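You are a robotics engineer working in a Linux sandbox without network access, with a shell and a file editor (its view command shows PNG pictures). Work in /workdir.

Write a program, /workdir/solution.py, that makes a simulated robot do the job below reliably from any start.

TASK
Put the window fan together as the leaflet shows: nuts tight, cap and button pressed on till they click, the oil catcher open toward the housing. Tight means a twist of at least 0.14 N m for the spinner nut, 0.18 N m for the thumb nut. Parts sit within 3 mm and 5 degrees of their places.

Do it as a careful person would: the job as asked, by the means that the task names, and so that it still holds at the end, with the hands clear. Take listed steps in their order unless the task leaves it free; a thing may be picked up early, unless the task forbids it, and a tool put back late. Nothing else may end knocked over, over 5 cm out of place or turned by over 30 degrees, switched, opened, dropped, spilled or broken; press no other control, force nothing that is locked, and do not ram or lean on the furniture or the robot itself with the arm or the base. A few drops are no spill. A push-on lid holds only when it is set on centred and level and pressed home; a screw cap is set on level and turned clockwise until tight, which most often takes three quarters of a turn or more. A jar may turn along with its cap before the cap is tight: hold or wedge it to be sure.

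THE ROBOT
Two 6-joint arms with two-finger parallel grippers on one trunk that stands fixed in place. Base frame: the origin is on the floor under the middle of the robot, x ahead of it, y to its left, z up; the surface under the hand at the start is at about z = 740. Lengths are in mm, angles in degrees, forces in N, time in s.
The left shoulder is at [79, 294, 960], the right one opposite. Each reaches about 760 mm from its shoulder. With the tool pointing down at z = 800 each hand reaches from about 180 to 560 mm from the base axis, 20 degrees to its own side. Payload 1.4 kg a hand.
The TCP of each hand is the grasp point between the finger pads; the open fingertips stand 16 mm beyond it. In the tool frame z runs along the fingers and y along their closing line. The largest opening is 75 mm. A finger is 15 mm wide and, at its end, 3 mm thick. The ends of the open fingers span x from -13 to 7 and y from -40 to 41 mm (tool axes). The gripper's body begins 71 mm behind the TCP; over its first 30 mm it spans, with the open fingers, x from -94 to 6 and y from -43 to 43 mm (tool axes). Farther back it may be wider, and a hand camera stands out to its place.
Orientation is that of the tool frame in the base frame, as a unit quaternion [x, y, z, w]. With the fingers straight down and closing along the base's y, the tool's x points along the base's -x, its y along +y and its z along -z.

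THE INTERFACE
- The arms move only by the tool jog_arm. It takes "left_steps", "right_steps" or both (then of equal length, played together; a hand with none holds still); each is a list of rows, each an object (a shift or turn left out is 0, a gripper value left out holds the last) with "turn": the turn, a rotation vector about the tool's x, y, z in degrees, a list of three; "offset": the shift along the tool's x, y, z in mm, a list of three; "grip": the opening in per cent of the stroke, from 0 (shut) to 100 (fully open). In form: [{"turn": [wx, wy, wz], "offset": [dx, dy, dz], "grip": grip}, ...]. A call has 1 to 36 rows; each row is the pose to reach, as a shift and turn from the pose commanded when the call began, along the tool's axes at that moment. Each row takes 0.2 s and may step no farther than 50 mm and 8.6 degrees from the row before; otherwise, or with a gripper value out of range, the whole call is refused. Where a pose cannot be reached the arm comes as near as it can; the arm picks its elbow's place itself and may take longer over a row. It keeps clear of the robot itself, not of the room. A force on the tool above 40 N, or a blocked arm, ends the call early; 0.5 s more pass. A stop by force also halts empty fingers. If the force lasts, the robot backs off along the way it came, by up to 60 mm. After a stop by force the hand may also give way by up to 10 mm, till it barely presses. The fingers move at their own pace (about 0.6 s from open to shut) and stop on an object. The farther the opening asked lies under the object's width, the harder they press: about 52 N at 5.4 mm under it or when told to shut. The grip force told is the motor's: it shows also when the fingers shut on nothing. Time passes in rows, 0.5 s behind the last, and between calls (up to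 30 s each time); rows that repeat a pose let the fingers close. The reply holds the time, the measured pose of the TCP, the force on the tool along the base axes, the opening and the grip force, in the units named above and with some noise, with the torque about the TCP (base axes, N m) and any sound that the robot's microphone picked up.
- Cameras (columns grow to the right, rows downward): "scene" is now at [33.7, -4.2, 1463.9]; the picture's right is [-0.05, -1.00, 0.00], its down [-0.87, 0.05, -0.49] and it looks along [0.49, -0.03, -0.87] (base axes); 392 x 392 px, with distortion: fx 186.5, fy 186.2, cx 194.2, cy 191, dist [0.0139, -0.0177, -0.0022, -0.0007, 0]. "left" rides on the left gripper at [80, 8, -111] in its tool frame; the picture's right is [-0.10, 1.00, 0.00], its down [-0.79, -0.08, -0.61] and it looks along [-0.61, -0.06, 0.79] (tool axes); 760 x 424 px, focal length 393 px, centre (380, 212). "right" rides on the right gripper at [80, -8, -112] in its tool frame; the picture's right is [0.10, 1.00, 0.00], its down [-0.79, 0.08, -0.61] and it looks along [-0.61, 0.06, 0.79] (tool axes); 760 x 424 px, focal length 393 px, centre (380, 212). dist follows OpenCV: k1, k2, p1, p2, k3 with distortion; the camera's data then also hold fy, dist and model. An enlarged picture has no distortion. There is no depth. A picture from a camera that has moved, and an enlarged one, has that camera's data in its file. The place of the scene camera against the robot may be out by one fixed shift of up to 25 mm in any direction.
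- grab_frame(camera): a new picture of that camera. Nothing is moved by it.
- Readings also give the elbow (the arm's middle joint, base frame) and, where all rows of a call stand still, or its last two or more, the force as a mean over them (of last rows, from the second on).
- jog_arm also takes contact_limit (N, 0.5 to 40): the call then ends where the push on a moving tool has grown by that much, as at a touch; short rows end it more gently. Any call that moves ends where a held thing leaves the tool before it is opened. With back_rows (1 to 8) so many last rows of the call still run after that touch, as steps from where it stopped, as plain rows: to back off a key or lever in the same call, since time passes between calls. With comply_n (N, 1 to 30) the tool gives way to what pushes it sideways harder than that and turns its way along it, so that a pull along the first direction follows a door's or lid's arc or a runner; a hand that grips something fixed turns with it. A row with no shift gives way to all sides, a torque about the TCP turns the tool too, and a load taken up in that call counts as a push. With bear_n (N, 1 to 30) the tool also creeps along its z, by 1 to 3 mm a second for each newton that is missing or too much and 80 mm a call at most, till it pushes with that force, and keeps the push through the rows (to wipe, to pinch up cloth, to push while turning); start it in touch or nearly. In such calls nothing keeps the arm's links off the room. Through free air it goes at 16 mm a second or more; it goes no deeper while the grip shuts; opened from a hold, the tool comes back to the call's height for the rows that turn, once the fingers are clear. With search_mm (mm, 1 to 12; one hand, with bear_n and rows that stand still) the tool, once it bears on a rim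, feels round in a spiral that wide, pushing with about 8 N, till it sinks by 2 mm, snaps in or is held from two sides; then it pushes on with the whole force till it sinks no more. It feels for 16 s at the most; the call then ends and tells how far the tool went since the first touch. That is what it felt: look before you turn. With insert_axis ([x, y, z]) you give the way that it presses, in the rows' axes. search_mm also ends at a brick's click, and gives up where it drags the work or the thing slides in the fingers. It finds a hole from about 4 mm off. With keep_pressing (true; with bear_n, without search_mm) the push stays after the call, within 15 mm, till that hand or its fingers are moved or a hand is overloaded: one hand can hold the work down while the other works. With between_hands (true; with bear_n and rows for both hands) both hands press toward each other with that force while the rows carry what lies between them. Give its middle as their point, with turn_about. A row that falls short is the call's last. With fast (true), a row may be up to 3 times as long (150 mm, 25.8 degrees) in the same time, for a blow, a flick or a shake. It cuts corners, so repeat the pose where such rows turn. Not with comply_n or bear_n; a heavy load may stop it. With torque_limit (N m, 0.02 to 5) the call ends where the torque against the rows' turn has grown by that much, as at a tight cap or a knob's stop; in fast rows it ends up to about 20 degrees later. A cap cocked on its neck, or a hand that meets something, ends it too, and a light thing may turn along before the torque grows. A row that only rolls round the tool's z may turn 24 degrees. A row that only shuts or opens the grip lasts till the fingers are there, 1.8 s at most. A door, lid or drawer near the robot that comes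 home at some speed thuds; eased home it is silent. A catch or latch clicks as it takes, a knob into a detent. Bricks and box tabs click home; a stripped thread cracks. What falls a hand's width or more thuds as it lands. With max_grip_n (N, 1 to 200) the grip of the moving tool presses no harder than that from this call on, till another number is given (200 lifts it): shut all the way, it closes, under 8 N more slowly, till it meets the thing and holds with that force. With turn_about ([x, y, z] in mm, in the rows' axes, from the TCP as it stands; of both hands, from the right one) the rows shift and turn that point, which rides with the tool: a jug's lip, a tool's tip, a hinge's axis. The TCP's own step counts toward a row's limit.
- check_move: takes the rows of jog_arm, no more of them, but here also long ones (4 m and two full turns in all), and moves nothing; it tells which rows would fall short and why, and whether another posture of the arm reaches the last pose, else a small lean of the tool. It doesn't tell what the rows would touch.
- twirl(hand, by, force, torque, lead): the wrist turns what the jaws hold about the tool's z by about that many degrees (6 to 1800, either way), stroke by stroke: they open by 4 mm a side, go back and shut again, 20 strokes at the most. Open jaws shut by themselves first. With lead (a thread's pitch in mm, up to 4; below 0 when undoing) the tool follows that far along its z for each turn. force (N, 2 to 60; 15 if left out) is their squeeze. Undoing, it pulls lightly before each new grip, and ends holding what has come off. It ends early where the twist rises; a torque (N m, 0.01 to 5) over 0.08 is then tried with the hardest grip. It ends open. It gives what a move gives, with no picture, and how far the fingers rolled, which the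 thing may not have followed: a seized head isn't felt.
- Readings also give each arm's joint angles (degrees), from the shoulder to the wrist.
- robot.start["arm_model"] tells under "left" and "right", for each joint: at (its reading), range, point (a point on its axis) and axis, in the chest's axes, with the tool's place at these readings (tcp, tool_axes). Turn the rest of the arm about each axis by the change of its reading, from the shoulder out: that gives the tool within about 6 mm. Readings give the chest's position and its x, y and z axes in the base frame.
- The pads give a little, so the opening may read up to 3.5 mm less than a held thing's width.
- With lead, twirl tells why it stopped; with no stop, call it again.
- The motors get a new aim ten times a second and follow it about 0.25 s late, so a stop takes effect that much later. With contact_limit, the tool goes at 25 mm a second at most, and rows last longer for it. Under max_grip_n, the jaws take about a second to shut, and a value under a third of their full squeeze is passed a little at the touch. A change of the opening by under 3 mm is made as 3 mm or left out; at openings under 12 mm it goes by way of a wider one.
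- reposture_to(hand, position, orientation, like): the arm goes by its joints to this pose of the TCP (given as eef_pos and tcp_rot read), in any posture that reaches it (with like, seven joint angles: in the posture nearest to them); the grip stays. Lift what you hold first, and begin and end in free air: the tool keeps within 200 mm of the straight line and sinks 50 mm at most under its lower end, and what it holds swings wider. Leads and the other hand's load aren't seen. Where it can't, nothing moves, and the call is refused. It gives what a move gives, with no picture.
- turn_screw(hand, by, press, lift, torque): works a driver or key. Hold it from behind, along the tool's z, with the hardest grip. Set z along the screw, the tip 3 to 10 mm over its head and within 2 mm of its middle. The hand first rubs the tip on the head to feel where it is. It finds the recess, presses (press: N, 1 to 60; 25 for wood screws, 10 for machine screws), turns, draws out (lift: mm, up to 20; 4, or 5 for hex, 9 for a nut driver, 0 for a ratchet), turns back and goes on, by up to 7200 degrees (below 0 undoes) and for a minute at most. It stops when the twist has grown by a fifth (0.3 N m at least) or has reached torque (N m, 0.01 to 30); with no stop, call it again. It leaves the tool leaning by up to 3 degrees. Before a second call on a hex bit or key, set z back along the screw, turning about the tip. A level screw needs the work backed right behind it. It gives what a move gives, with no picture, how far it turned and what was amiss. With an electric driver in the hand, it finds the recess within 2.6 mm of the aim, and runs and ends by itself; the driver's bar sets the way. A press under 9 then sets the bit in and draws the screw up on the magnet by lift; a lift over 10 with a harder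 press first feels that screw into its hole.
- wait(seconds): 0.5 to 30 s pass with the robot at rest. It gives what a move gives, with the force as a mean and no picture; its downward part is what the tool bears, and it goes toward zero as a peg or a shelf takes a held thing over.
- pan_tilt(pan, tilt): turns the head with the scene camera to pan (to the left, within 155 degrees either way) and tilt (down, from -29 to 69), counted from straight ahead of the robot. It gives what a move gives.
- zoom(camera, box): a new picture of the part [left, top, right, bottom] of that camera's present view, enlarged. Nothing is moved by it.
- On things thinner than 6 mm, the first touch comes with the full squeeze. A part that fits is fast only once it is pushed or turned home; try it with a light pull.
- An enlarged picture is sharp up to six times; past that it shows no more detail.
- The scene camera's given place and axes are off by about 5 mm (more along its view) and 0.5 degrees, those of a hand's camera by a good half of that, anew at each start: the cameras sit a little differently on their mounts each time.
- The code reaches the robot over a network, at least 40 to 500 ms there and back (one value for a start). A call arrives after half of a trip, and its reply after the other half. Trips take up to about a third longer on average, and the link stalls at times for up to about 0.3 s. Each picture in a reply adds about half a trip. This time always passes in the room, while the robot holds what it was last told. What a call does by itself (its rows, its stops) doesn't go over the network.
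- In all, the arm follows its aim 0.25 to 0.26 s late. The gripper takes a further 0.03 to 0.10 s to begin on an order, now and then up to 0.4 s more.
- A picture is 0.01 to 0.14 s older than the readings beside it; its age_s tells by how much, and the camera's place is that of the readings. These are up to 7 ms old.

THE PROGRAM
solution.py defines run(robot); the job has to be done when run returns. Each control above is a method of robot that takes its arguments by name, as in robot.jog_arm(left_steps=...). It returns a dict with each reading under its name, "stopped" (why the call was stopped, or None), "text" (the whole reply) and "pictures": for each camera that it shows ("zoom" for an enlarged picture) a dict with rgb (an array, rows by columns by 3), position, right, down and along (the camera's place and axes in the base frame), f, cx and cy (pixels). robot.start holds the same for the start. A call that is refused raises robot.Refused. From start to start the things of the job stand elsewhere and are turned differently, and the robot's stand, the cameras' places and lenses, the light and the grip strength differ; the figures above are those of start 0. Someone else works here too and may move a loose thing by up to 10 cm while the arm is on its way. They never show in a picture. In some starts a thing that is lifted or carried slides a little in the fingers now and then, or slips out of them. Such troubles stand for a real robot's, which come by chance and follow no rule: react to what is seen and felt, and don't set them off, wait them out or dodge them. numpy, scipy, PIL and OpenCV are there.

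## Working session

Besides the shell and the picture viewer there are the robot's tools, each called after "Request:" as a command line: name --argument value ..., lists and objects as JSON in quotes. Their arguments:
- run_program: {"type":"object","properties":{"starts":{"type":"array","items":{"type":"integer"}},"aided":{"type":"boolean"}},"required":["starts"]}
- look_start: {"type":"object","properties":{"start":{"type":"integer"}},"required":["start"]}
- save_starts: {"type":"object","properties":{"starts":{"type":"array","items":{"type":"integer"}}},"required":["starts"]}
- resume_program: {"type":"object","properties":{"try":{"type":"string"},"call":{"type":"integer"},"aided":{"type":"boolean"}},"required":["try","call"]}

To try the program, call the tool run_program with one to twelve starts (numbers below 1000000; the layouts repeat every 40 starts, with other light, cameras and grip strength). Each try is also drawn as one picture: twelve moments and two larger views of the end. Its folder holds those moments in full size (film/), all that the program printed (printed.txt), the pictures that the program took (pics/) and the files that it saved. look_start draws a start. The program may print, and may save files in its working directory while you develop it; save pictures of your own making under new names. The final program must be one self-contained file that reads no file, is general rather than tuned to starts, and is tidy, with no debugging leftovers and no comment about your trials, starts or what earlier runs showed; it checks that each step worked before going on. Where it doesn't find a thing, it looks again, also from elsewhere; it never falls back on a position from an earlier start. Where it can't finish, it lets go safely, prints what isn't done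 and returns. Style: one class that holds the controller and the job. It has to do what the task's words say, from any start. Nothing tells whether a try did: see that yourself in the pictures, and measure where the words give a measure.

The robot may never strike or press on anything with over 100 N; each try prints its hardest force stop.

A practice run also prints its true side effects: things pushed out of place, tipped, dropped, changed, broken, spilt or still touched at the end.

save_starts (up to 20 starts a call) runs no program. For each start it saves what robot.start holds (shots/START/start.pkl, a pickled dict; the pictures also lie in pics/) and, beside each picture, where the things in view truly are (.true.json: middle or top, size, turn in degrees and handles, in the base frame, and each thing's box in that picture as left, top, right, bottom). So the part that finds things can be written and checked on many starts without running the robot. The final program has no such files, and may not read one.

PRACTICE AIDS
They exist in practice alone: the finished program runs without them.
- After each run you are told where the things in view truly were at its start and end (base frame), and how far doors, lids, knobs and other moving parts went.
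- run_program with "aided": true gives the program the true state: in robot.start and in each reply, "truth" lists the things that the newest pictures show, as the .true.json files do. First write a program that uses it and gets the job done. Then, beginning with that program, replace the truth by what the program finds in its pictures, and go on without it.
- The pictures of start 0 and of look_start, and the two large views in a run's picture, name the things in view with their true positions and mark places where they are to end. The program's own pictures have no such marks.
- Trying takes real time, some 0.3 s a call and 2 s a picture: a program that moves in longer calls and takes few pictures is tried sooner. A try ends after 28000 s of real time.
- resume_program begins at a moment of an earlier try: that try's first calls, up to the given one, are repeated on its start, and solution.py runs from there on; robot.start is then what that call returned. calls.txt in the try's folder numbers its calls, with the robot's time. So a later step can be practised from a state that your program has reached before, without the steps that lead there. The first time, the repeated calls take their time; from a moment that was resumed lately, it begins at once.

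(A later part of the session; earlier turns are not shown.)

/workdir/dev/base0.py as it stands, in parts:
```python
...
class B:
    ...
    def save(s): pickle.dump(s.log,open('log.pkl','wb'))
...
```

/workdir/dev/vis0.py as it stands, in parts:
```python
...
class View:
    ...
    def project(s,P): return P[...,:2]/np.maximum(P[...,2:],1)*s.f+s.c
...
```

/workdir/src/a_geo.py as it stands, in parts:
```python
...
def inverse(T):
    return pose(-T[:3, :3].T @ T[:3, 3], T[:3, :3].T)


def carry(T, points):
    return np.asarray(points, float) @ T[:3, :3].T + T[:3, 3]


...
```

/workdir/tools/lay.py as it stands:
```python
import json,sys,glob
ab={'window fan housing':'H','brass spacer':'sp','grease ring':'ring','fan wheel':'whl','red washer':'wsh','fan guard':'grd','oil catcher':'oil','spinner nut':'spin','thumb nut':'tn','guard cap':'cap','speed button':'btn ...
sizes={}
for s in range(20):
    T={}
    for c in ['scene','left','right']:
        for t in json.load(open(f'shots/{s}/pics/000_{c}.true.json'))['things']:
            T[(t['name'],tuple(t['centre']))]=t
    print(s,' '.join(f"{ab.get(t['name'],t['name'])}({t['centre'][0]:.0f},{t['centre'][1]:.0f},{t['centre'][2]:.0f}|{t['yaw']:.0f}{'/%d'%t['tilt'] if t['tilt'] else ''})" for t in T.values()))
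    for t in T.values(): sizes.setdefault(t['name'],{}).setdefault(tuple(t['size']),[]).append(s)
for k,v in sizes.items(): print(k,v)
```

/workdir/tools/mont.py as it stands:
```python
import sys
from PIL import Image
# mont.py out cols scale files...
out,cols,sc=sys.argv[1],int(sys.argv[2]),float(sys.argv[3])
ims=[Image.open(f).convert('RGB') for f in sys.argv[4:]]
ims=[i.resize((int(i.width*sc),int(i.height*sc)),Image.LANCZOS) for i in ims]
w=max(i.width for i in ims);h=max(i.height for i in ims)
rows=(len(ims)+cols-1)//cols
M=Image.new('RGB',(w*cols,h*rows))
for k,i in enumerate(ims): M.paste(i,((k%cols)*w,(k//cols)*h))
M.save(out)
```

Request:
run_program --starts '[0,1,2,5,7,8,9,10,13,15,17,19]' --aided true

```text
start 0: the program ran to its end; ended at 12 s after 23 calls; force stops 0; side effects: none; picture: runs/008_start0/film.png
truly, at the start (base frame, mm): window fan housing middle [567.0, -35.0, 799.0], turned -84.0 degrees; brass spacer middle [263.0, 256.0, 746.0], turned -143.0 degrees; grease ring middle [681.0, 306.0, 776.0], turned -109.0 degrees; fan wheel middle [477.0, 181.0, 765.0], turned -90.0 degrees; red washer middle [674.0, 135.0, 760.0], turned -90.0 degrees; fan guard middle [589.0, -365.0, 780.0], turned 95.0 degrees; oil catcher middle [353.0, 356.0, 753.0], turned -93.0 degrees; spinner nut middle [364.0, -190.0, 753.0], turned 22.0 degrees; thumb nut middle [390.0, -240.0, 752.0], turned -101.0 degrees; thumb nut middle [414.0, -296.0, 758.0], turned 109.0 degrees; guard cap middle [342.0, -347.0, 746.0], turned 89.0 degrees; speed button middle [493.0, -197.0, 760.0], turned 70.0 degrees; fan wheel board middle [564.0, 240.0, 751.0], turned -90.0 degrees; fan guard board middle [564.0, -330.0, 745.0], turned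 -90.0 degrees
truly, at the end (base frame, mm): window fan housing middle [567.0, -35.0, 799.0], turned -84.0 degrees; brass spacer middle [263.0, 256.0, 746.0], turned -143.0 degrees; grease ring middle [681.0, 306.0, 776.0], turned -109.0 degrees; fan wheel middle [477.0, 181.0, 765.0], turned -90.0 degrees; red washer middle [674.0, 135.0, 760.0], turned -90.0 degrees; fan guard middle [589.0, -365.0, 780.0], turned 95.0 degrees; oil catcher middle [353.0, 356.0, 753.0], turned -93.0 degrees; spinner nut middle [364.0, -190.0, 753.0], turned 22.0 degrees; thumb nut middle [390.0, -240.0, 752.0], turned -101.0 degrees; thumb nut middle [414.0, -296.0, 758.0], turned 109.0 degrees; guard cap middle [342.0, -347.0, 746.0], turned 89.0 degrees; speed button middle [493.0, -197.0, 760.0], turned 70.0 degrees

start 1: the program ran to its end; ended at 18 s after 23 calls; force stops 0; side effects: none; picture: runs/008_start1/film.png
truly, at the start (base frame, mm): window fan housing middle [544.0, -95.0, 799.0], turned -90.0 degrees; brass spacer middle [313.0, 276.0, 746.0], turned -175.0 degrees; grease ring middle [678.0, 275.0, 776.0], turned -90.0 degrees; fan wheel middle [428.0, 133.0, 765.0], turned -54.0 degrees; red washer middle [680.0, 89.0, 760.0], turned -89.0 degrees; fan guard middle [633.0, -357.0, 780.0], turned -89.0 degrees; oil catcher middle [484.0, 318.0, 775.0], turned -35.0 degrees; spinner nut middle [408.0, -236.0, 759.0], turned 111.0 degrees; thumb nut middle [482.0, -264.0, 758.0], turned -125.0 degrees; thumb nut middle [398.0, -412.0, 753.0], turned -82.0 degrees; guard cap middle [483.0, -409.0, 756.0], turned -155.0 degrees; speed button middle [374.0, -506.0, 750.0], turned 176.0 degrees; fan guard board middle [578.0,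 -378.0, 745.0], turned -89.0 degrees
truly, at the end (base frame, mm): window fan housing middle [544.0, -95.0, 799.0], turned -90.0 degrees; brass spacer middle [313.0, 276.0, 746.0], turned -175.0 degrees; grease ring middle [678.0, 275.0, 776.0], turned -90.0 degrees; fan wheel middle [428.0, 133.0, 765.0], turned -54.0 degrees; red washer middle [680.0, 89.0, 760.0], turned -89.0 degrees; fan guard middle [633.0, -357.0, 780.0], turned -89.0 degrees; oil catcher middle [484.0, 318.0, 775.0], turned -35.0 degrees; spinner nut middle [408.0, -236.0, 759.0], turned 111.0 degrees; thumb nut middle [482.0, -264.0, 758.0], turned -125.0 degrees; thumb nut middle [398.0, -412.0, 753.0], turned -82.0 degrees; guard cap middle [483.0, -409.0, 756.0], turned -155.0 degrees; speed button middle [374.0, -506.0, 750.0], turned 176.0 degrees

start 2: the program ran to its end; ended at 8 s after 23 calls; force stops 0; side effects: none; picture: runs/008_start2/film.png
truly, at the start (base frame, mm): window fan housing middle [550.0, 39.0, 799.0], turned -87.0 degrees; brass spacer middle [518.0, 224.0, 756.0], turned -169.0 degrees; grease ring middle [638.0, 456.0, 776.0], turned -172.0 degrees; fan wheel middle [376.0, 306.0, 762.0], turned 110.0 degrees; red washer middle [674.0, 235.0, 760.0], turned -90.0 degrees; fan guard middle [618.0, -357.0, 780.0], turned 133.0 degrees; oil catcher middle [476.0, 481.0, 775.0], turned -20.0 degrees; spinner nut middle [493.0, -117.0, 763.0], turned -136.0 degrees; thumb nut middle [390.0, -125.0, 752.0], turned -80.0 degrees; thumb nut middle [345.0, -186.0, 748.0], turned -69.0 degrees; guard cap middle [392.0, -243.0, 754.0], turned 69.0 degrees; speed button middle [370.0, -368.0, 750.0], turned 129.0 degrees; red lacquer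 tray middle [434.0, -685.0, 749.0], turned -90.0 degrees; fan guard board middle [564.0, -230.0, 745.0], turned -90.0 degrees; fan wheel board middle [564.0, 340.0, 751.0], turned -90.0 degrees
truly, at the end (base frame, mm): window fan housing middle [550.0, 39.0, 799.0], turned -87.0 degrees; brass spacer middle [518.0, 224.0, 756.0], turned -169.0 degrees; grease ring middle [638.0, 456.0, 776.0], turned -172.0 degrees; fan wheel middle [376.0, 306.0, 762.0], turned 110.0 degrees; red washer middle [674.0, 235.0, 760.0], turned -90.0 degrees; fan guard middle [618.0, -357.0, 780.0], turned 133.0 degrees; oil catcher middle [476.0, 481.0, 775.0], turned -20.0 degrees; spinner nut middle [493.0, -117.0, 763.0], turned -136.0 degrees; thumb nut middle [390.0, -125.0, 752.0], turned -80.0 degrees; thumb nut middle [345.0, -186.0, 748.0], turned -69.0 degrees; guard cap middle [392.0, -243.0, 754.0], turned 69.0 degrees; speed button middle [370.0, -368.0, 750.0], turned 129.0 degrees; red lacquer tray middle [434.0, -685.0, 749.0], turned -90.0 degrees

start 5: the program ran to its end; ended at 11 s after 23 calls; force stops 0; side effects: none; picture: runs/008_start5/film.png
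truly, at the start (base frame, mm): window fan housing middle [568.0, -130.0, 799.0], turned -91.0 degrees; brass spacer middle [277.0, 51.0, 746.0], turned 39.0 degrees; grease ring middle [694.0, 208.0, 776.0], turned 165.0 degrees; fan wheel middle [444.0, 89.0, 765.0], turned 0.0 degrees; red washer middle [674.0, 35.0, 760.0], turned -90.0 degrees; fan guard middle [619.0, -410.0, 780.0], turned -90.0 degrees; oil catcher middle [414.0, 265.0, 775.0], turned 45.0 degrees; spinner nut middle [481.0, -280.0, 759.0], turned -103.0 degrees; thumb nut middle [353.0, -441.0, 748.0], turned 89.0 degrees; thumb nut middle [514.0, -554.0, 758.0], turned -75.0 degrees; guard cap middle [447.0, -393.0, 756.0], turned -60.0 degrees; speed button middle [359.0, -324.0, 750.0], turned -90.0 degrees; fan guard board middle [564.0, -430.0, 745.0], turned -90.0 degrees; fan wheel board middle [564.0, 140.0, 751.0], turned -90.0 degrees
truly, at the end (base frame, mm): window fan housing middle [568.0, -130.0, 799.0], turned -91.0 degrees; brass spacer middle [277.0, 51.0, 746.0], turned 39.0 degrees; grease ring middle [694.0, 208.0, 776.0], turned 165.0 degrees; fan wheel middle [444.0, 89.0, 765.0], turned 0.0 degrees; red washer middle [674.0, 35.0, 760.0], turned -90.0 degrees; fan guard middle [619.0, -410.0, 780.0], turned -90.0 degrees; oil catcher middle [414.0, 265.0, 775.0], turned 45.0 degrees; spinner nut middle [481.0, -280.0, 759.0], turned -103.0 degrees; thumb nut middle [353.0, -441.0, 748.0], turned 89.0 degrees; thumb nut middle [514.0, -554.0, 758.0], turned -75.0 degrees; guard cap middle [447.0, -393.0, 756.0], turned -60.0 degrees; speed button middle [359.0, -324.0, 750.0], turned -90.0 degrees

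start 7: the program ran to its end; ended at 22 s after 23 calls; force stops 0; side effects: none; picture: runs/008_start7/film.png
truly, at the start (base frame, mm): window fan housing middle [550.0, -77.0, 799.0], turned 87.0 degrees; brass spacer middle [274.0, 183.0, 746.0], turned 14.0 degrees; grease ring middle [629.0, 230.0, 776.0], turned -90.0 degrees; fan wheel middle [477.0, 131.0, 765.0], turned -90.0 degrees; red washer middle [674.0, 85.0, 760.0], turned -90.0 degrees; fan guard middle [619.0, -360.0, 780.0], turned -90.0 degrees; oil catcher middle [365.0, 56.0, 765.0], turned -167.0 degrees; spinner nut middle [409.0, -230.0, 759.0], turned -11.0 degrees; thumb nut middle [493.0, -442.0, 758.0], turned 1.0 degrees; thumb nut middle [375.0, -444.0, 753.0], turned -86.0 degrees; guard cap middle [323.0, -351.0, 746.0], turned 66.0 degrees; speed button middle [493.0, -383.0, 760.0], turned 150.0 degrees; fan guard board middle [564.0, -380.0, 745.0], turned -90.0 degrees; fan wheel board middle [564.0, 190.0, 751.0], turned -90.0 degrees
truly, at the end (base frame, mm): window fan housing middle [550.0, -77.0, 799.0], turned 87.0 degrees; brass spacer middle [274.0, 183.0, 746.0], turned 14.0 degrees; grease ring middle [629.0, 230.0, 776.0], turned -90.0 degrees; fan wheel middle [477.0, 131.0, 765.0], turned -90.0 degrees; red washer middle [674.0, 85.0, 760.0], turned -90.0 degrees; fan guard middle [619.0, -360.0, 780.0], turned -90.0 degrees; oil catcher middle [365.0, 56.0, 765.0], turned -167.0 degrees; spinner nut middle [409.0, -230.0, 759.0], turned -11.0 degrees; thumb nut middle [493.0, -442.0, 758.0], turned 1.0 degrees; thumb nut middle [375.0, -444.0, 753.0], turned -86.0 degrees; guard cap middle [323.0, -351.0, 746.0], turned 66.0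 degrees; speed button middle [493.0, -383.0, 760.0], turned 150.0 degrees

start 8: the program ran to its end; ended at 13 s after 23 calls; force stops 0; side effects: none; picture: runs/008_start8/film.png
truly, at the start (base frame, mm): window fan housing middle [648.0, -34.0, 799.0], turned -88.0 degrees; brass spacer middle [523.0, 365.0, 756.0], turned 77.0 degrees; grease ring middle [771.0, 343.0, 776.0], turned 140.0 degrees; fan wheel middle [444.0, 207.0, 759.0], turned -141.0 degrees; red washer middle [776.0, 155.0, 760.0], turned -90.0 degrees; fan guard middle [723.0, -290.0, 780.0], turned -90.0 degrees; oil catcher middle [469.0, 358.0, 765.0], turned -129.0 degrees; spinner nut middle [482.0, -314.0, 753.0], turned -68.0 degrees; thumb nut middle [455.0, -231.0, 748.0], turned 90.0 degrees; thumb nut middle [450.0, -399.0, 748.0], turned 102.0 degrees; guard cap middle [546.0, -459.0, 753.0], turned -23.0 degrees; speed button middle [575.0, -229.0, 760.0], turned 170.0 degrees
truly, at the end (base frame, mm): window fan housing middle [648.0, -34.0, 799.0], turned -88.0 degrees; brass spacer middle [523.0, 365.0, 756.0], turned 77.0 degrees; grease ring middle [771.0, 343.0, 776.0], turned 140.0 degrees; fan wheel middle [444.0, 207.0, 759.0], turned -141.0 degrees; red washer middle [776.0, 155.0, 760.0], turned -90.0 degrees; fan guard middle [723.0, -290.0, 780.0], turned -90.0 degrees; oil catcher middle [469.0, 358.0, 765.0], turned -129.0 degrees; spinner nut middle [482.0, -314.0, 753.0], turned -68.0 degrees; thumb nut middle [455.0, -231.0, 748.0], turned 90.0 degrees; thumb nut middle [450.0, -399.0, 748.0], turned 102.0 degrees; guard cap middle [546.0, -459.0, 753.0], turned -23.0 degrees; speed button middle [575.0, -229.0, 760.0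], turned 170.0 degrees

start 9: the program ran to its end; ended at 11 s after 23 calls; force stops 0; side effects: none; picture: runs/008_start9/film.png
truly, at the start (base frame, mm): window fan housing middle [553.0, -158.0, 799.0], turned -95.0 degrees; brass spacer middle [511.0, 61.0, 756.0], turned -61.0 degrees; grease ring middle [669.0, 215.0, 776.0], turned 172.0 degrees; fan wheel middle [363.0, 64.0, 761.0], turned -84.0 degrees; red washer middle [674.0, 35.0, 760.0], turned -90.0 degrees; fan guard middle [619.0, -410.0, 780.0], turned -90.0 degrees; oil catcher middle [354.0, 204.0, 753.0], turned -75.0 degrees; spinner nut middle [483.0, -395.0, 763.0], turned -146.0 degrees; thumb nut middle [418.0, -580.0, 752.0], turned 35.0 degrees; thumb nut middle [381.0, -286.0, 748.0], turned 156.0 degrees; guard cap middle [324.0, -319.0, 746.0], turned 177.0 degrees; speed button middle [357.0, -454.0, 750.0], turned -11.0 degrees; fan wheel board middle [564.0, 140.0, 751.0], turned -90.0 degrees; fan guard board middle [564.0, -430.0, 745.0], turned -90.0 degrees
truly, at the end (base frame, mm): window fan housing middle [553.0, -158.0, 799.0], turned -95.0 degrees; brass spacer middle [511.0, 61.0, 756.0], turned -61.0 degrees; grease ring middle [669.0, 215.0, 776.0], turned 172.0 degrees; fan wheel middle [363.0, 64.0, 761.0], turned -84.0 degrees; red washer middle [674.0, 35.0, 760.0], turned -90.0 degrees; fan guard middle [619.0, -410.0, 780.0], turned -90.0 degrees; oil catcher middle [354.0, 204.0, 753.0], turned -75.0 degrees; spinner nut middle [483.0, -395.0, 763.0], turned -146.0 degrees; thumb nut middle [418.0, -580.0, 752.0], turned 35.0 degrees; thumb nut middle [381.0, -286.0, 748.0], turned 156.0 degrees; guard cap middle [324.0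, -319.0, 746.0], turned 177.0 degrees; speed button middle [357.0, -454.0, 750.0], turned -11.0 degrees

start 10: the program ran to its end; ended at 14 s after 23 calls; force stops 0; side effects: none; picture: runs/008_start10/film.png
truly, at the start (base frame, mm): window fan housing middle [541.0, -154.0, 799.0], turned 88.0 degrees; brass spacer middle [477.0, 194.0, 756.0], turned 64.0 degrees; grease ring middle [735.0, 187.0, 775.0], turned 179.0 degrees; fan wheel middle [477.0, 81.0, 765.0], turned -90.0 degrees; red washer middle [674.0, 35.0, 760.0], turned -90.0 degrees; fan guard middle [660.0, -506.0, 780.0], turned 16.0 degrees; oil catcher middle [355.0, 54.0, 765.0], turned 34.0 degrees; spinner nut middle [454.0, -444.0, 763.0], turned -174.0 degrees; thumb nut middle [378.0, -353.0, 748.0], turned -12.0 degrees; thumb nut middle [360.0, -301.0, 748.0], turned 2.0 degrees; guard cap middle [417.0, -576.0, 754.0], turned -4.0 degrees; speed button middle [352.0, -496.0, 750.0], turned 151.0 degrees; fan wheel board middle [564.0, 140.0, 751.0], turned -90.0 degrees
truly, at the end (base frame, mm): window fan housing middle [541.0, -154.0, 799.0], turned 88.0 degrees; brass spacer middle [477.0, 194.0, 756.0], turned 64.0 degrees; grease ring middle [735.0, 187.0, 775.0], turned 179.0 degrees; fan wheel middle [477.0, 81.0, 765.0], turned -90.0 degrees; red washer middle [674.0, 35.0, 760.0], turned -90.0 degrees; fan guard middle [660.0, -506.0, 780.0], turned 16.0 degrees; oil catcher middle [355.0, 54.0, 765.0], turned 34.0 degrees; spinner nut middle [454.0, -444.0, 763.0], turned -174.0 degrees; thumb nut middle [378.0, -353.0, 748.0], turned -12.0 degrees; thumb nut middle [360.0, -301.0, 748.0], turned 2.0 degrees; guard cap middle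 [417.0, -576.0, 754.0], turned -4.0 degrees; speed button middle [352.0, -496.0, 750.0], turned 151.0 degrees

start 13: the program ran to its end; ended at 9 s after 23 calls; force stops 0; side effects: none; picture: runs/008_start13/film.png
truly, at the start (base frame, mm): window fan housing middle [544.0, -95.0, 799.0], turned -90.0 degrees; brass spacer middle [410.0, 288.0, 756.0], turned -80.0 degrees; grease ring middle [659.0, 316.0, 775.0], turned 162.0 degrees; fan wheel middle [415.0, 123.0, 765.0], turned 33.0 degrees; red washer middle [674.0, 85.0, 760.0], turned -90.0 degrees; fan guard middle [637.0, -455.0, 780.0], turned -1.0 degrees; oil catcher middle [497.0, 374.0, 753.0], turned -9.0 degrees; spinner nut middle [505.0, -440.0, 763.0], turned 111.0 degrees; thumb nut middle [377.0, -277.0, 748.0], turned -54.0 degrees; thumb nut middle [451.0, -229.0, 752.0], turned -152.0 degrees; guard cap middle [401.0, -498.0, 756.0], turned 140.0 degrees; speed button middle [348.0, -435.0, 750.0], turned 142.0 degrees; fan wheel board middle [564.0, 190.0, 751.0], turned -90.0 degrees; fan guard board middle [564.0, -380.0, 745.0], turned -90.0 degrees
truly, at the end (base frame, mm): window fan housing middle [544.0, -95.0, 799.0], turned -90.0 degrees; brass spacer middle [410.0, 288.0, 756.0], turned -80.0 degrees; grease ring middle [659.0, 316.0, 775.0], turned 162.0 degrees; fan wheel middle [415.0, 123.0, 765.0], turned 33.0 degrees; red washer middle [674.0, 85.0, 760.0], turned -90.0 degrees; fan guard middle [637.0, -455.0, 780.0], turned -1.0 degrees; oil catcher middle [497.0, 374.0, 753.0], turned -9.0 degrees; spinner nut middle [505.0, -440.0, 763.0], turned 111.0 degrees; thumb nut middle [377.0, -277.0, 748.0], turned -54.0 degrees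; thumb nut middle [451.0, -229.0, 752.0], turned -152.0 degrees; guard cap middle [401.0, -498.0, 756.0], turned 140.0 degrees; speed button middle [348.0, -435.0, 750.0], turned 142.0 degrees

start 15: the program ran to its end; ended at 9 s after 23 calls; force stops 0; side effects: none; picture: runs/008_start15/film.png
truly, at the start (base frame, mm): window fan housing middle [594.0, -95.0, 799.0], turned -90.0 degrees; brass spacer middle [353.0, 147.0, 746.0], turned -49.0 degrees; grease ring middle [716.0, 237.0, 776.0], turned -175.0 degrees; fan wheel middle [477.0, 110.0, 765.0], turned 82.0 degrees; red washer middle [724.0, 85.0, 760.0], turned -90.0 degrees; fan guard middle [717.0, -465.0, 779.0], turned -87.0 degrees; oil catcher middle [549.0, 275.0, 775.0], turned -90.0 degrees; spinner nut middle [429.0, -474.0, 753.0], turned -130.0 degrees; thumb nut middle [408.0, -330.0, 748.0], turned -145.0 degrees; thumb nut middle [416.0, -262.0, 748.0], turned 71.0 degrees; guard cap middle [503.0, -488.0, 756.0], turned -146.0 degrees; speed button middle [564.0, -219.0, 752.0], turned 178.0 degrees; fan wheel board middle [614.0, 190.0, 751.0], turned -90.0 degrees
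truly, at the end (base frame, mm): window fan housing middle [594.0, -95.0, 799.0], turned -90.0 degrees; brass spacer middle [353.0, 147.0, 746.0], turned -49.0 degrees; grease ring middle [716.0, 237.0, 776.0], turned -175.0 degrees; fan wheel middle [477.0, 110.0, 765.0], turned 82.0 degrees; red washer middle [724.0, 85.0, 760.0], turned -90.0 degrees; fan guard middle [717.0, -465.0, 779.0], turned -87.0 degrees; oil catcher middle [549.0, 275.0, 775.0], turned -90.0 degrees; spinner nut middle [429.0, -474.0, 753.0], turned -130.0 degrees; thumb nut middle [408.0, -330.0, 748.0], turned -145.0 degrees; thumb nut middle [416.0, -262.0, 748.0], turned 71.0 degrees; guard cap middle [503.0, -488.0, 756.0], turned -146.0 degrees; speed button middle [564.0, -219.0, 752.0], turned 178.0 degrees

start 17: the program ran to its end; ended at 14 s after 23 calls; force stops 0; side effects: none; picture: runs/008_start17/film.png
truly, at the start (base frame, mm): window fan housing middle [566.0, -36.0, 799.0], turned -98.0 degrees; brass spacer middle [244.0, 132.0, 746.0], turned -115.0 degrees; grease ring middle [680.0, 373.0, 773.0], turned 96.0 degrees; fan wheel middle [448.0, 208.0, 765.0], turned 3.0 degrees; red washer middle [674.0, 138.0, 760.0], turned -90.0 degrees; fan guard middle [620.0, -307.0, 780.0], turned -90.0 degrees; oil catcher middle [447.0, 401.0, 771.0], turned 47.0 degrees; spinner nut middle [363.0, -208.0, 753.0], turned -117.0 degrees; thumb nut middle [408.0, -453.0, 758.0], turned -44.0 degrees; thumb nut middle [382.0, -396.0, 748.0], turned 131.0 degrees; guard cap middle [443.0, -255.0, 756.0], turned 81.0 degrees; speed button middle [375.0, -331.0, 752.0], turned 92.0 degrees; fan wheel board middle [564.0, 243.0, 751.0], turned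 -90.0 degrees; fan guard board middle [565.0, -327.0, 745.0], turned -90.0 degrees; red lacquer tray middle [434.0, -785.0, 749.0], turned -90.0 degrees
truly, at the end (base frame, mm): window fan housing middle [566.0, -36.0, 799.0], turned -98.0 degrees; brass spacer middle [244.0, 132.0, 746.0], turned -115.0 degrees; grease ring middle [680.0, 373.0, 773.0], turned 96.0 degrees; fan wheel middle [448.0, 208.0, 765.0], turned 3.0 degrees; red washer middle [674.0, 138.0, 760.0], turned -90.0 degrees; fan guard middle [620.0, -307.0, 780.0], turned -90.0 degrees; oil catcher middle [447.0, 401.0, 771.0], turned 47.0 degrees; spinner nut middle [363.0, -208.0, 753.0], turned -117.0 degrees; thumb nut middle [408.0, -453.0, 758.0], turned -44.0 degrees; thumb nut middle [382.0, -396.0, 748.0], turned 131.0 degrees; guard cap middle [443.0, -255.0, 756.0], turned 81.0 degrees; speed button middle [375.0, -331.0, 752.0], turned 92.0 degrees

start 19: the program ran to its end; ended at 16 s after 23 calls; force stops 0; side effects: none; picture: runs/008_start19/film.png
truly, at the start (base frame, mm): window fan housing middle [664.0, 48.0, 799.0], turned -94.0 degrees; brass spacer middle [387.0, 388.0, 746.0], turned -145.0 degrees; grease ring middle [715.0, 361.0, 776.0], turned -89.0 degrees; fan wheel middle [565.0, 260.0, 765.0], turned -89.0 degrees; red washer middle [762.0, 217.0, 760.0], turned -89.0 degrees; fan guard middle [699.0, -201.0, 780.0], turned 97.0 degrees; oil catcher middle [513.0, 388.0, 775.0], turned 107.0 degrees; spinner nut middle [474.0, -317.0, 753.0], turned -103.0 degrees; thumb nut middle [526.0, -311.0, 758.0], turned -147.0 degrees; thumb nut middle [547.0, -379.0, 758.0], turned -87.0 degrees; guard cap middle [439.0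, -133.0, 746.0], turned -119.0 degrees; speed button middle [449.0, -210.0, 750.0], turned 170.0 degrees; red lacquer tray middle [534.0, -685.0, 749.0], turned -90.0 degrees
truly, at the end (base frame, mm): window fan housing middle [664.0, 48.0, 799.0], turned -94.0 degrees; brass spacer middle [387.0, 388.0, 746.0], turned -145.0 degrees; grease ring middle [715.0, 361.0, 776.0], turned -89.0 degrees; fan wheel middle [565.0, 260.0, 765.0], turned -89.0 degrees; red washer middle [762.0, 217.0, 760.0], turned -89.0 degrees; fan guard middle [699.0, -201.0, 780.0], turned 97.0 degrees; oil catcher middle [513.0, 388.0, 775.0], turned 107.0 degrees; spinner nut middle [474.0, -317.0, 753.0], turned -103.0 degrees; thumb nut middle [526.0, -311.0, 758.0], turned -147.0 degrees; thumb nut middle [547.0, -379.0, 758.0], turned -87.0 degrees; guard cap middle [439.0, -133.0, 746.0], turned -119.0 degrees; speed button middle [449.0, -210.0, 750.0], turned 170.0 degrees
```

```bash
cd /workdir; cat > tools/o1.py <<'E'
exec(open('/workdir/dev/vis0.py').read())
ims=[]
for st in (0,1,2,5,7,8,9,10,13,15,17,19):
    vs=[View(f) for f in sorted(glob.glob(f'runs/008_start{st}/pics/*zoom.png'))[:7]]
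    X,Y=np.meshgrid(np.arange(900,100,-2.),np.arange(700,-750,-2.),indexing='ij'); P=np.dstack([X,Y,X*0+750])
    im=np.zeros(X.shape+(3,),np.uint8); best=np.zeros(X.shape)
    for v in vs:
        uv=v.project(carry(inverse(v.T),P)).astype(np.float32); m=np.minimum(uv,391-uv).min(2); o=cv2.remap(v.rgb,uv,None,cv2.INTER_LINEAR); k=m>best; im[k]=o[k]; best[k]=m[k]
    ims.append(cv2.resize(im,None,fx=.85,fy=.85,interpolation=cv2.INTER_AREA))
Image.fromarray(np.vstack([np.hstack(ims[k:k+3]) for k in range(0,12,3)])).save('tmp/a.png')
E
python tools/o1.py
```

```text
(no output)
```

View /workdir/tmp/a.png

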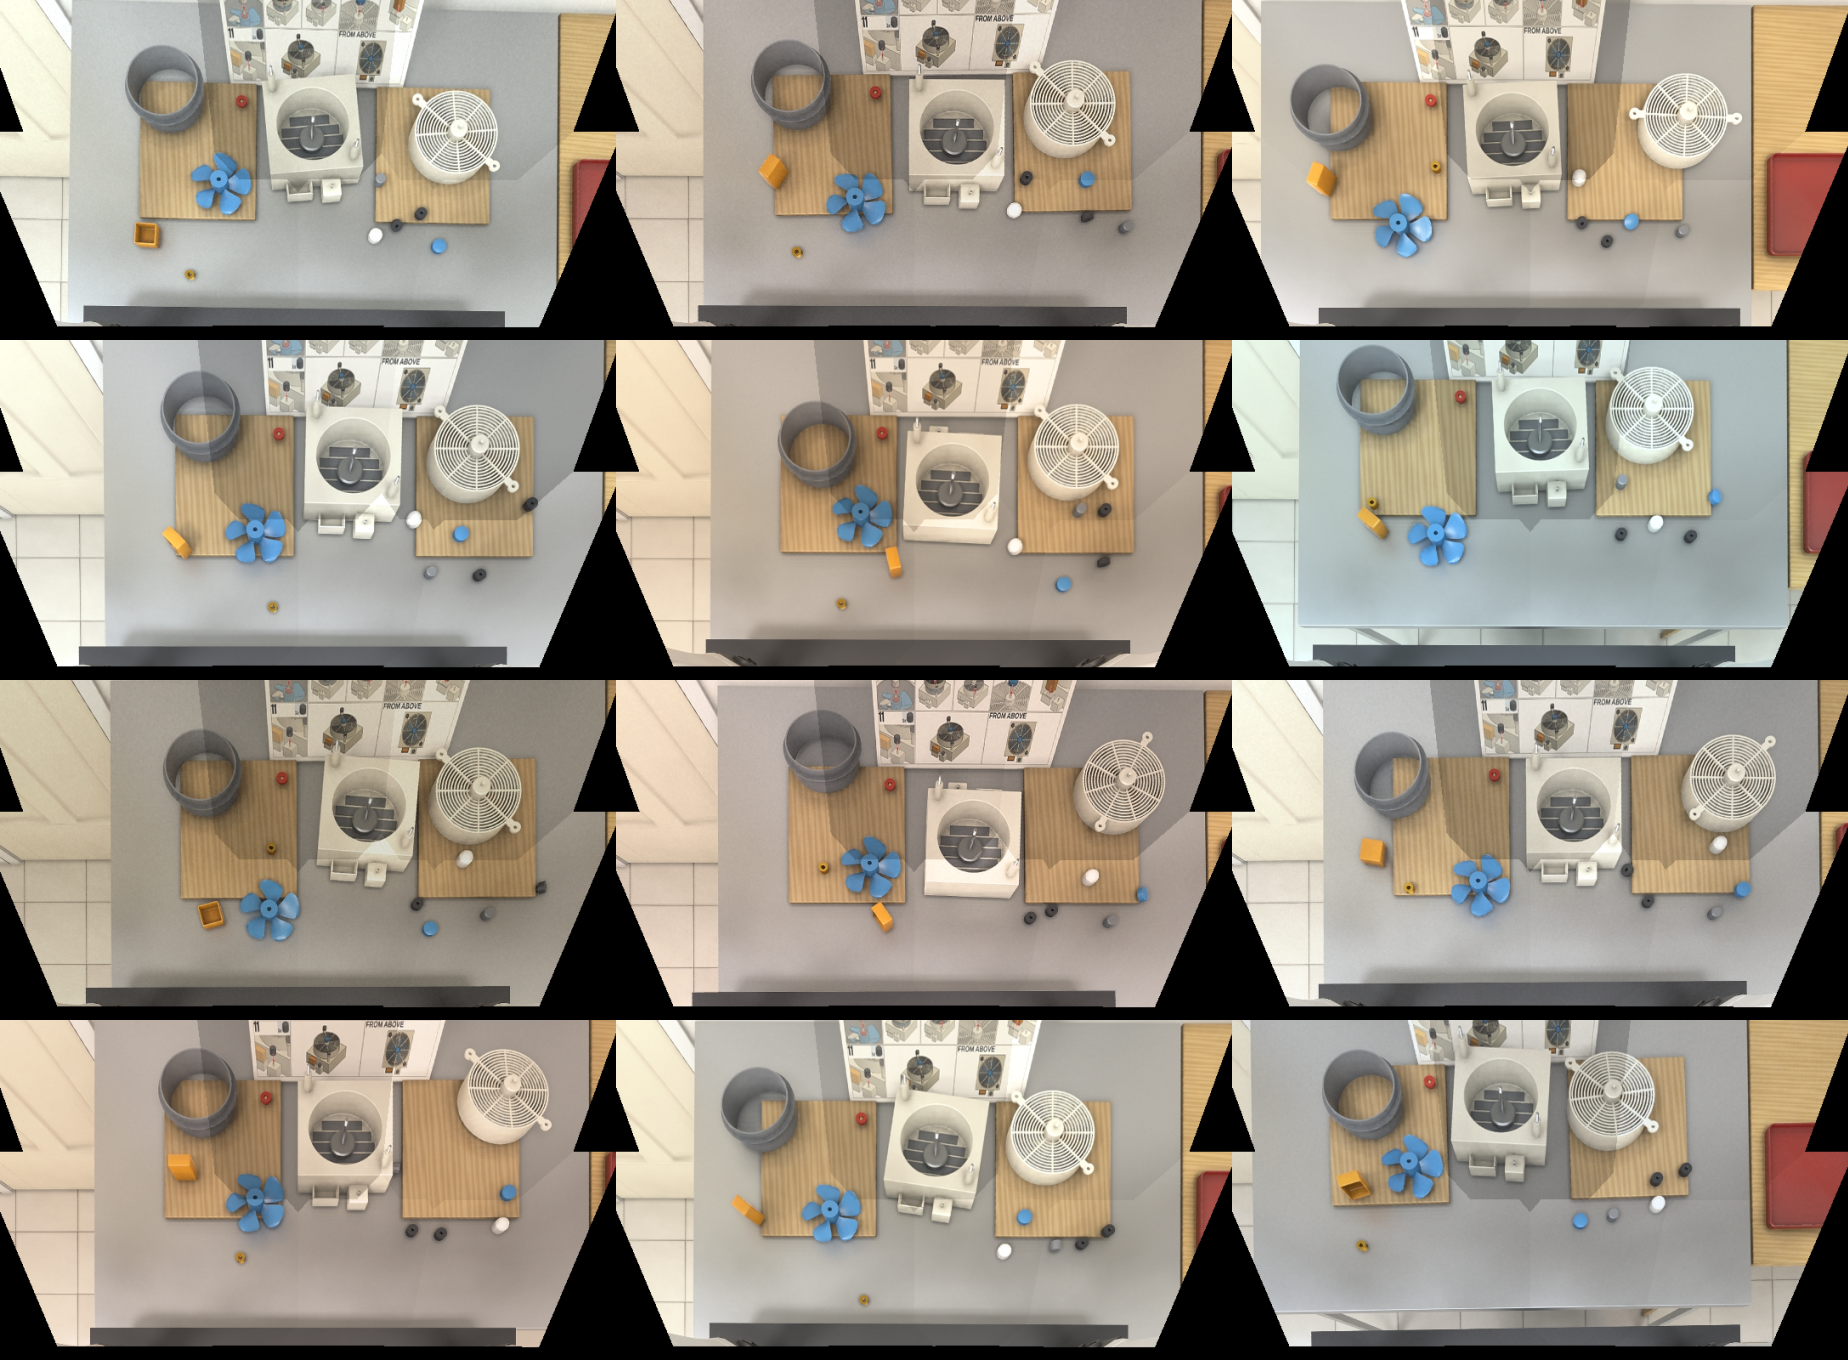

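```bash
cd /workdir; python tools/lay.py | tail -15 | cut -c1-200; P=runs/003_start0/pics; Z=($(ls runs/007_start0/pics/*zoom.png)); python tools/mont.py tmp/a.png 3 0.8 ${Z[36]} ${Z[38]} $P/039_left.png $P/020_right.png ${Z[26]} ${Z[14]}; python - <<'E'
import pickle,glob
from PIL import Image
fs=[]
for st,nm,k in ((1,'thumb nut',1),(7,'thumb nut',1),(9,'thumb nut',0),(13,'thumb nut',1),(17,'speed button',0),(15,'speed button',0),(5,'spinner nut',0),(10,'guard cap',0)):
    L=pickle.load(open(f'/workdir/runs/008_start{st}/log.pkl','rb')); i=[i for i,l in enumerate(L) if l[2].get('name')==nm][k]
    fs.append(Image.open(f'/workdir/runs/008_start{st}/pics/{i:03d}_zoom.png').crop((146,146,246,246)).resize((228,228),Image.BICUBIC))
A=Image.open('/workdir/tmp/a.png'); M=Image.new('RGB',(A.width,A.height+228)); M.paste(A)
for k,f in enumerate(fs): M.paste(f,(228*k,A.height))
M.save('/workdir/tmp/a.png')
E
```

```text
19 H(664,48,799|-94) sp(387,388,746|-145) ring(715,361,776|-89) whl(565,260,765|-89) wsh(762,217,760|-89) grd(699,-201,780|97) oil(513,388,775|107) spin(474,-317,753|-103) tn(526,-311,758|-147) tn(547
window fan housing {(210.0, 252.0, 119.0): [0, 1, 2, 3, 4, 5, 6, 7, 8, 9, 10, 11, 12, 13, 14, 15, 16, 17, 18, 19]}
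brass spacer {(22.0, 22.0, 12.0): [0, 1, 2, 3, 4, 5, 6, 7, 8, 9, 10, 12, 13, 14, 15, 16, 17, 18, 19]}
grease ring {(178.0, 178.0, 52.0): [0, 1, 2, 3, 4, 5, 6, 7, 8, 9, 10, 11, 12, 13, 14, 15, 16, 17, 18, 19]}
fan wheel {(140.0, 140.0, 30.0): [0, 1, 2, 3, 4, 5, 6, 7, 8, 9, 10, 11, 12, 13, 14, 15, 16, 17, 18, 19]}
red washer {(26.0, 26.0, 5.0): [0, 1, 2, 3, 4, 5, 7, 8, 9, 10, 11, 13, 14, 15, 16, 17, 18, 19]}
fan guard {(193.0, 193.0, 60.0): [0, 1, 2, 3, 4, 5, 6, 7, 8, 9, 10, 11, 12, 13, 14, 15, 16, 17, 18, 19]}
oil catcher {(50.0, 26.0, 50.0): [0, 1, 2, 3, 4, 5, 6, 7, 8, 9, 10, 11, 12, 13, 14, 15, 16, 17, 18, 19]}
spinner nut {(32.0, 32.0, 26.0): [0, 1, 2, 3, 4, 5, 6, 7, 8, 9, 10, 11, 12, 13, 14, 15, 16, 17, 18, 19]}
thumb nut {(27.0, 27.0, 16.0): [0, 0, 1, 1, 2, 2, 3, 3, 4, 4, 5, 5, 6, 6, 7, 7, 8, 8, 9, 9, 10, 10, 11, 11, 12, 12, 13, 13, 14, 14, 15, 15, 16, 16, 17, 17, 18, 18, 19, 19]}
guard cap {(34.0, 34.0, 13.0): [0, 1, 2, 3, 4, 5, 6, 7, 8, 9, 10, 11, 12, 13, 14, 15, 16, 17, 18, 19]}
speed button {(25.0, 25.0, 20.0): [0, 1, 2, 3, 4, 5, 6, 7, 8, 9, 10, 11, 12, 13, 14, 15, 16, 17, 18, 19]}
fan wheel board {(280.0, 330.0, 22.0): [0, 2, 3, 4, 5, 6, 7, 9, 10, 11, 13, 14, 15, 16, 17, 18]}
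fan guard board {(280.0, 330.0, 10.0): [0, 1, 2, 3, 4, 5, 6, 7, 9, 11, 12, 13, 14, 16, 17, 18]}
red lacquer tray {(215.0, 245.0, 18.0): [2, 4, 6, 14, 16, 17, 19]}
```

View /workdir/tmp/a.png

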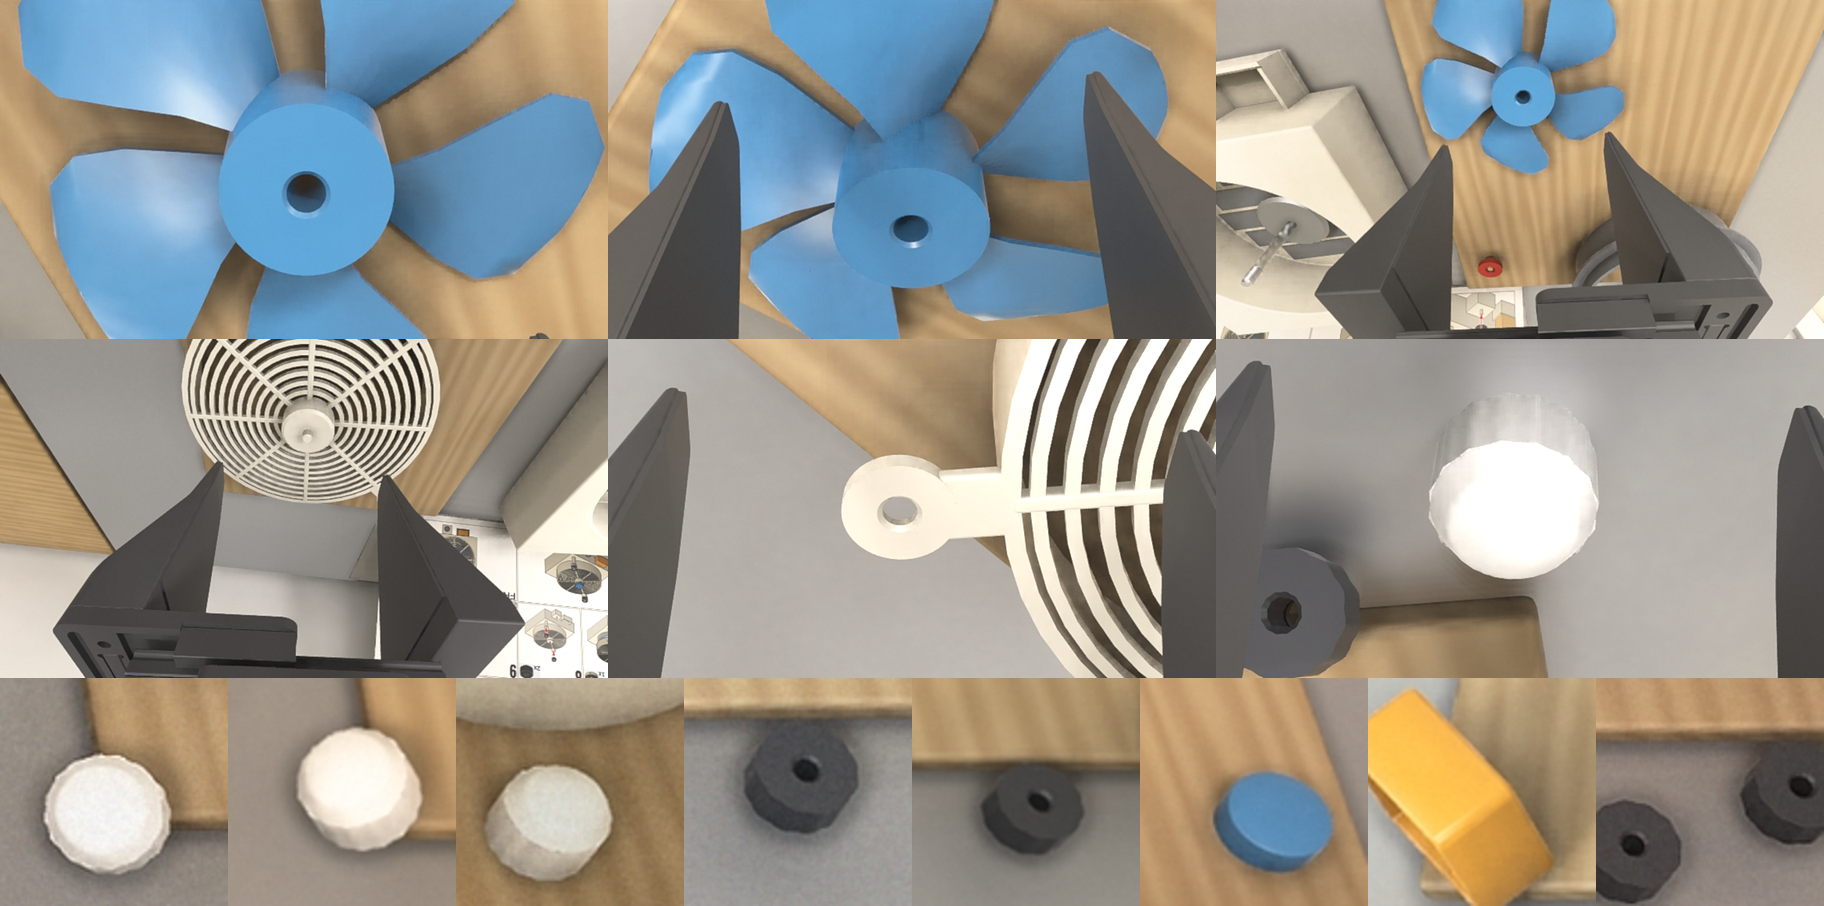

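```bash
cd /workdir; python - <<'E'
import pickle,glob
from PIL import Image
fs=[]
for st,nm,k in ((1,'thumb nut',1),(7,'thumb nut',1),(9,'thumb nut',0),(13,'thumb nut',1),(17,'speed button',0),(15,'speed button',0),(15,'spinner nut',0),(10,'guard cap',0)):
    L=pickle.load(open(f'/workdir/runs/008_start{st}/log.pkl','rb')); L=[l for l in L if l[0]=='zoom']; i=[i for i,l in enumerate(L) if l[2].get('name')==nm][k]
    fs.append(Image.open(sorted(glob.glob(f'/workdir/runs/008_start{st}/pics/*zoom.png'))[i]).crop((156,156,236,236)).resize((228,228),Image.BICUBIC))
M=Image.new('RGB',(228*8,228))
for k,f in enumerate(fs): M.paste(f,(228*k,0))
M.save('/workdir/tmp/a.png')
E
ls runs/008_start1/pics | tr '\n' ' ' | cut -c1-400
```

```text
000_left.json 000_left.png 000_right.json 000_right.png 000_scene.json 000_scene.png 005_scene.json 005_scene.png 006_zoom.json 006_zoom.png 007_zoom.json 007_zoom.png 008_zoom.json 008_zoom.png 009_zoom.json 009_zoom.png 010_zoom.json 010_zoom.png 011_zoom.json 011_zoom.png 012_zoom.json 012_zoom.png 013_zoom.json 013_zoom.png 014_zoom.json 014_zoom.png 015_zoom.json 015_zoom.png 017_zoom.json 01
```

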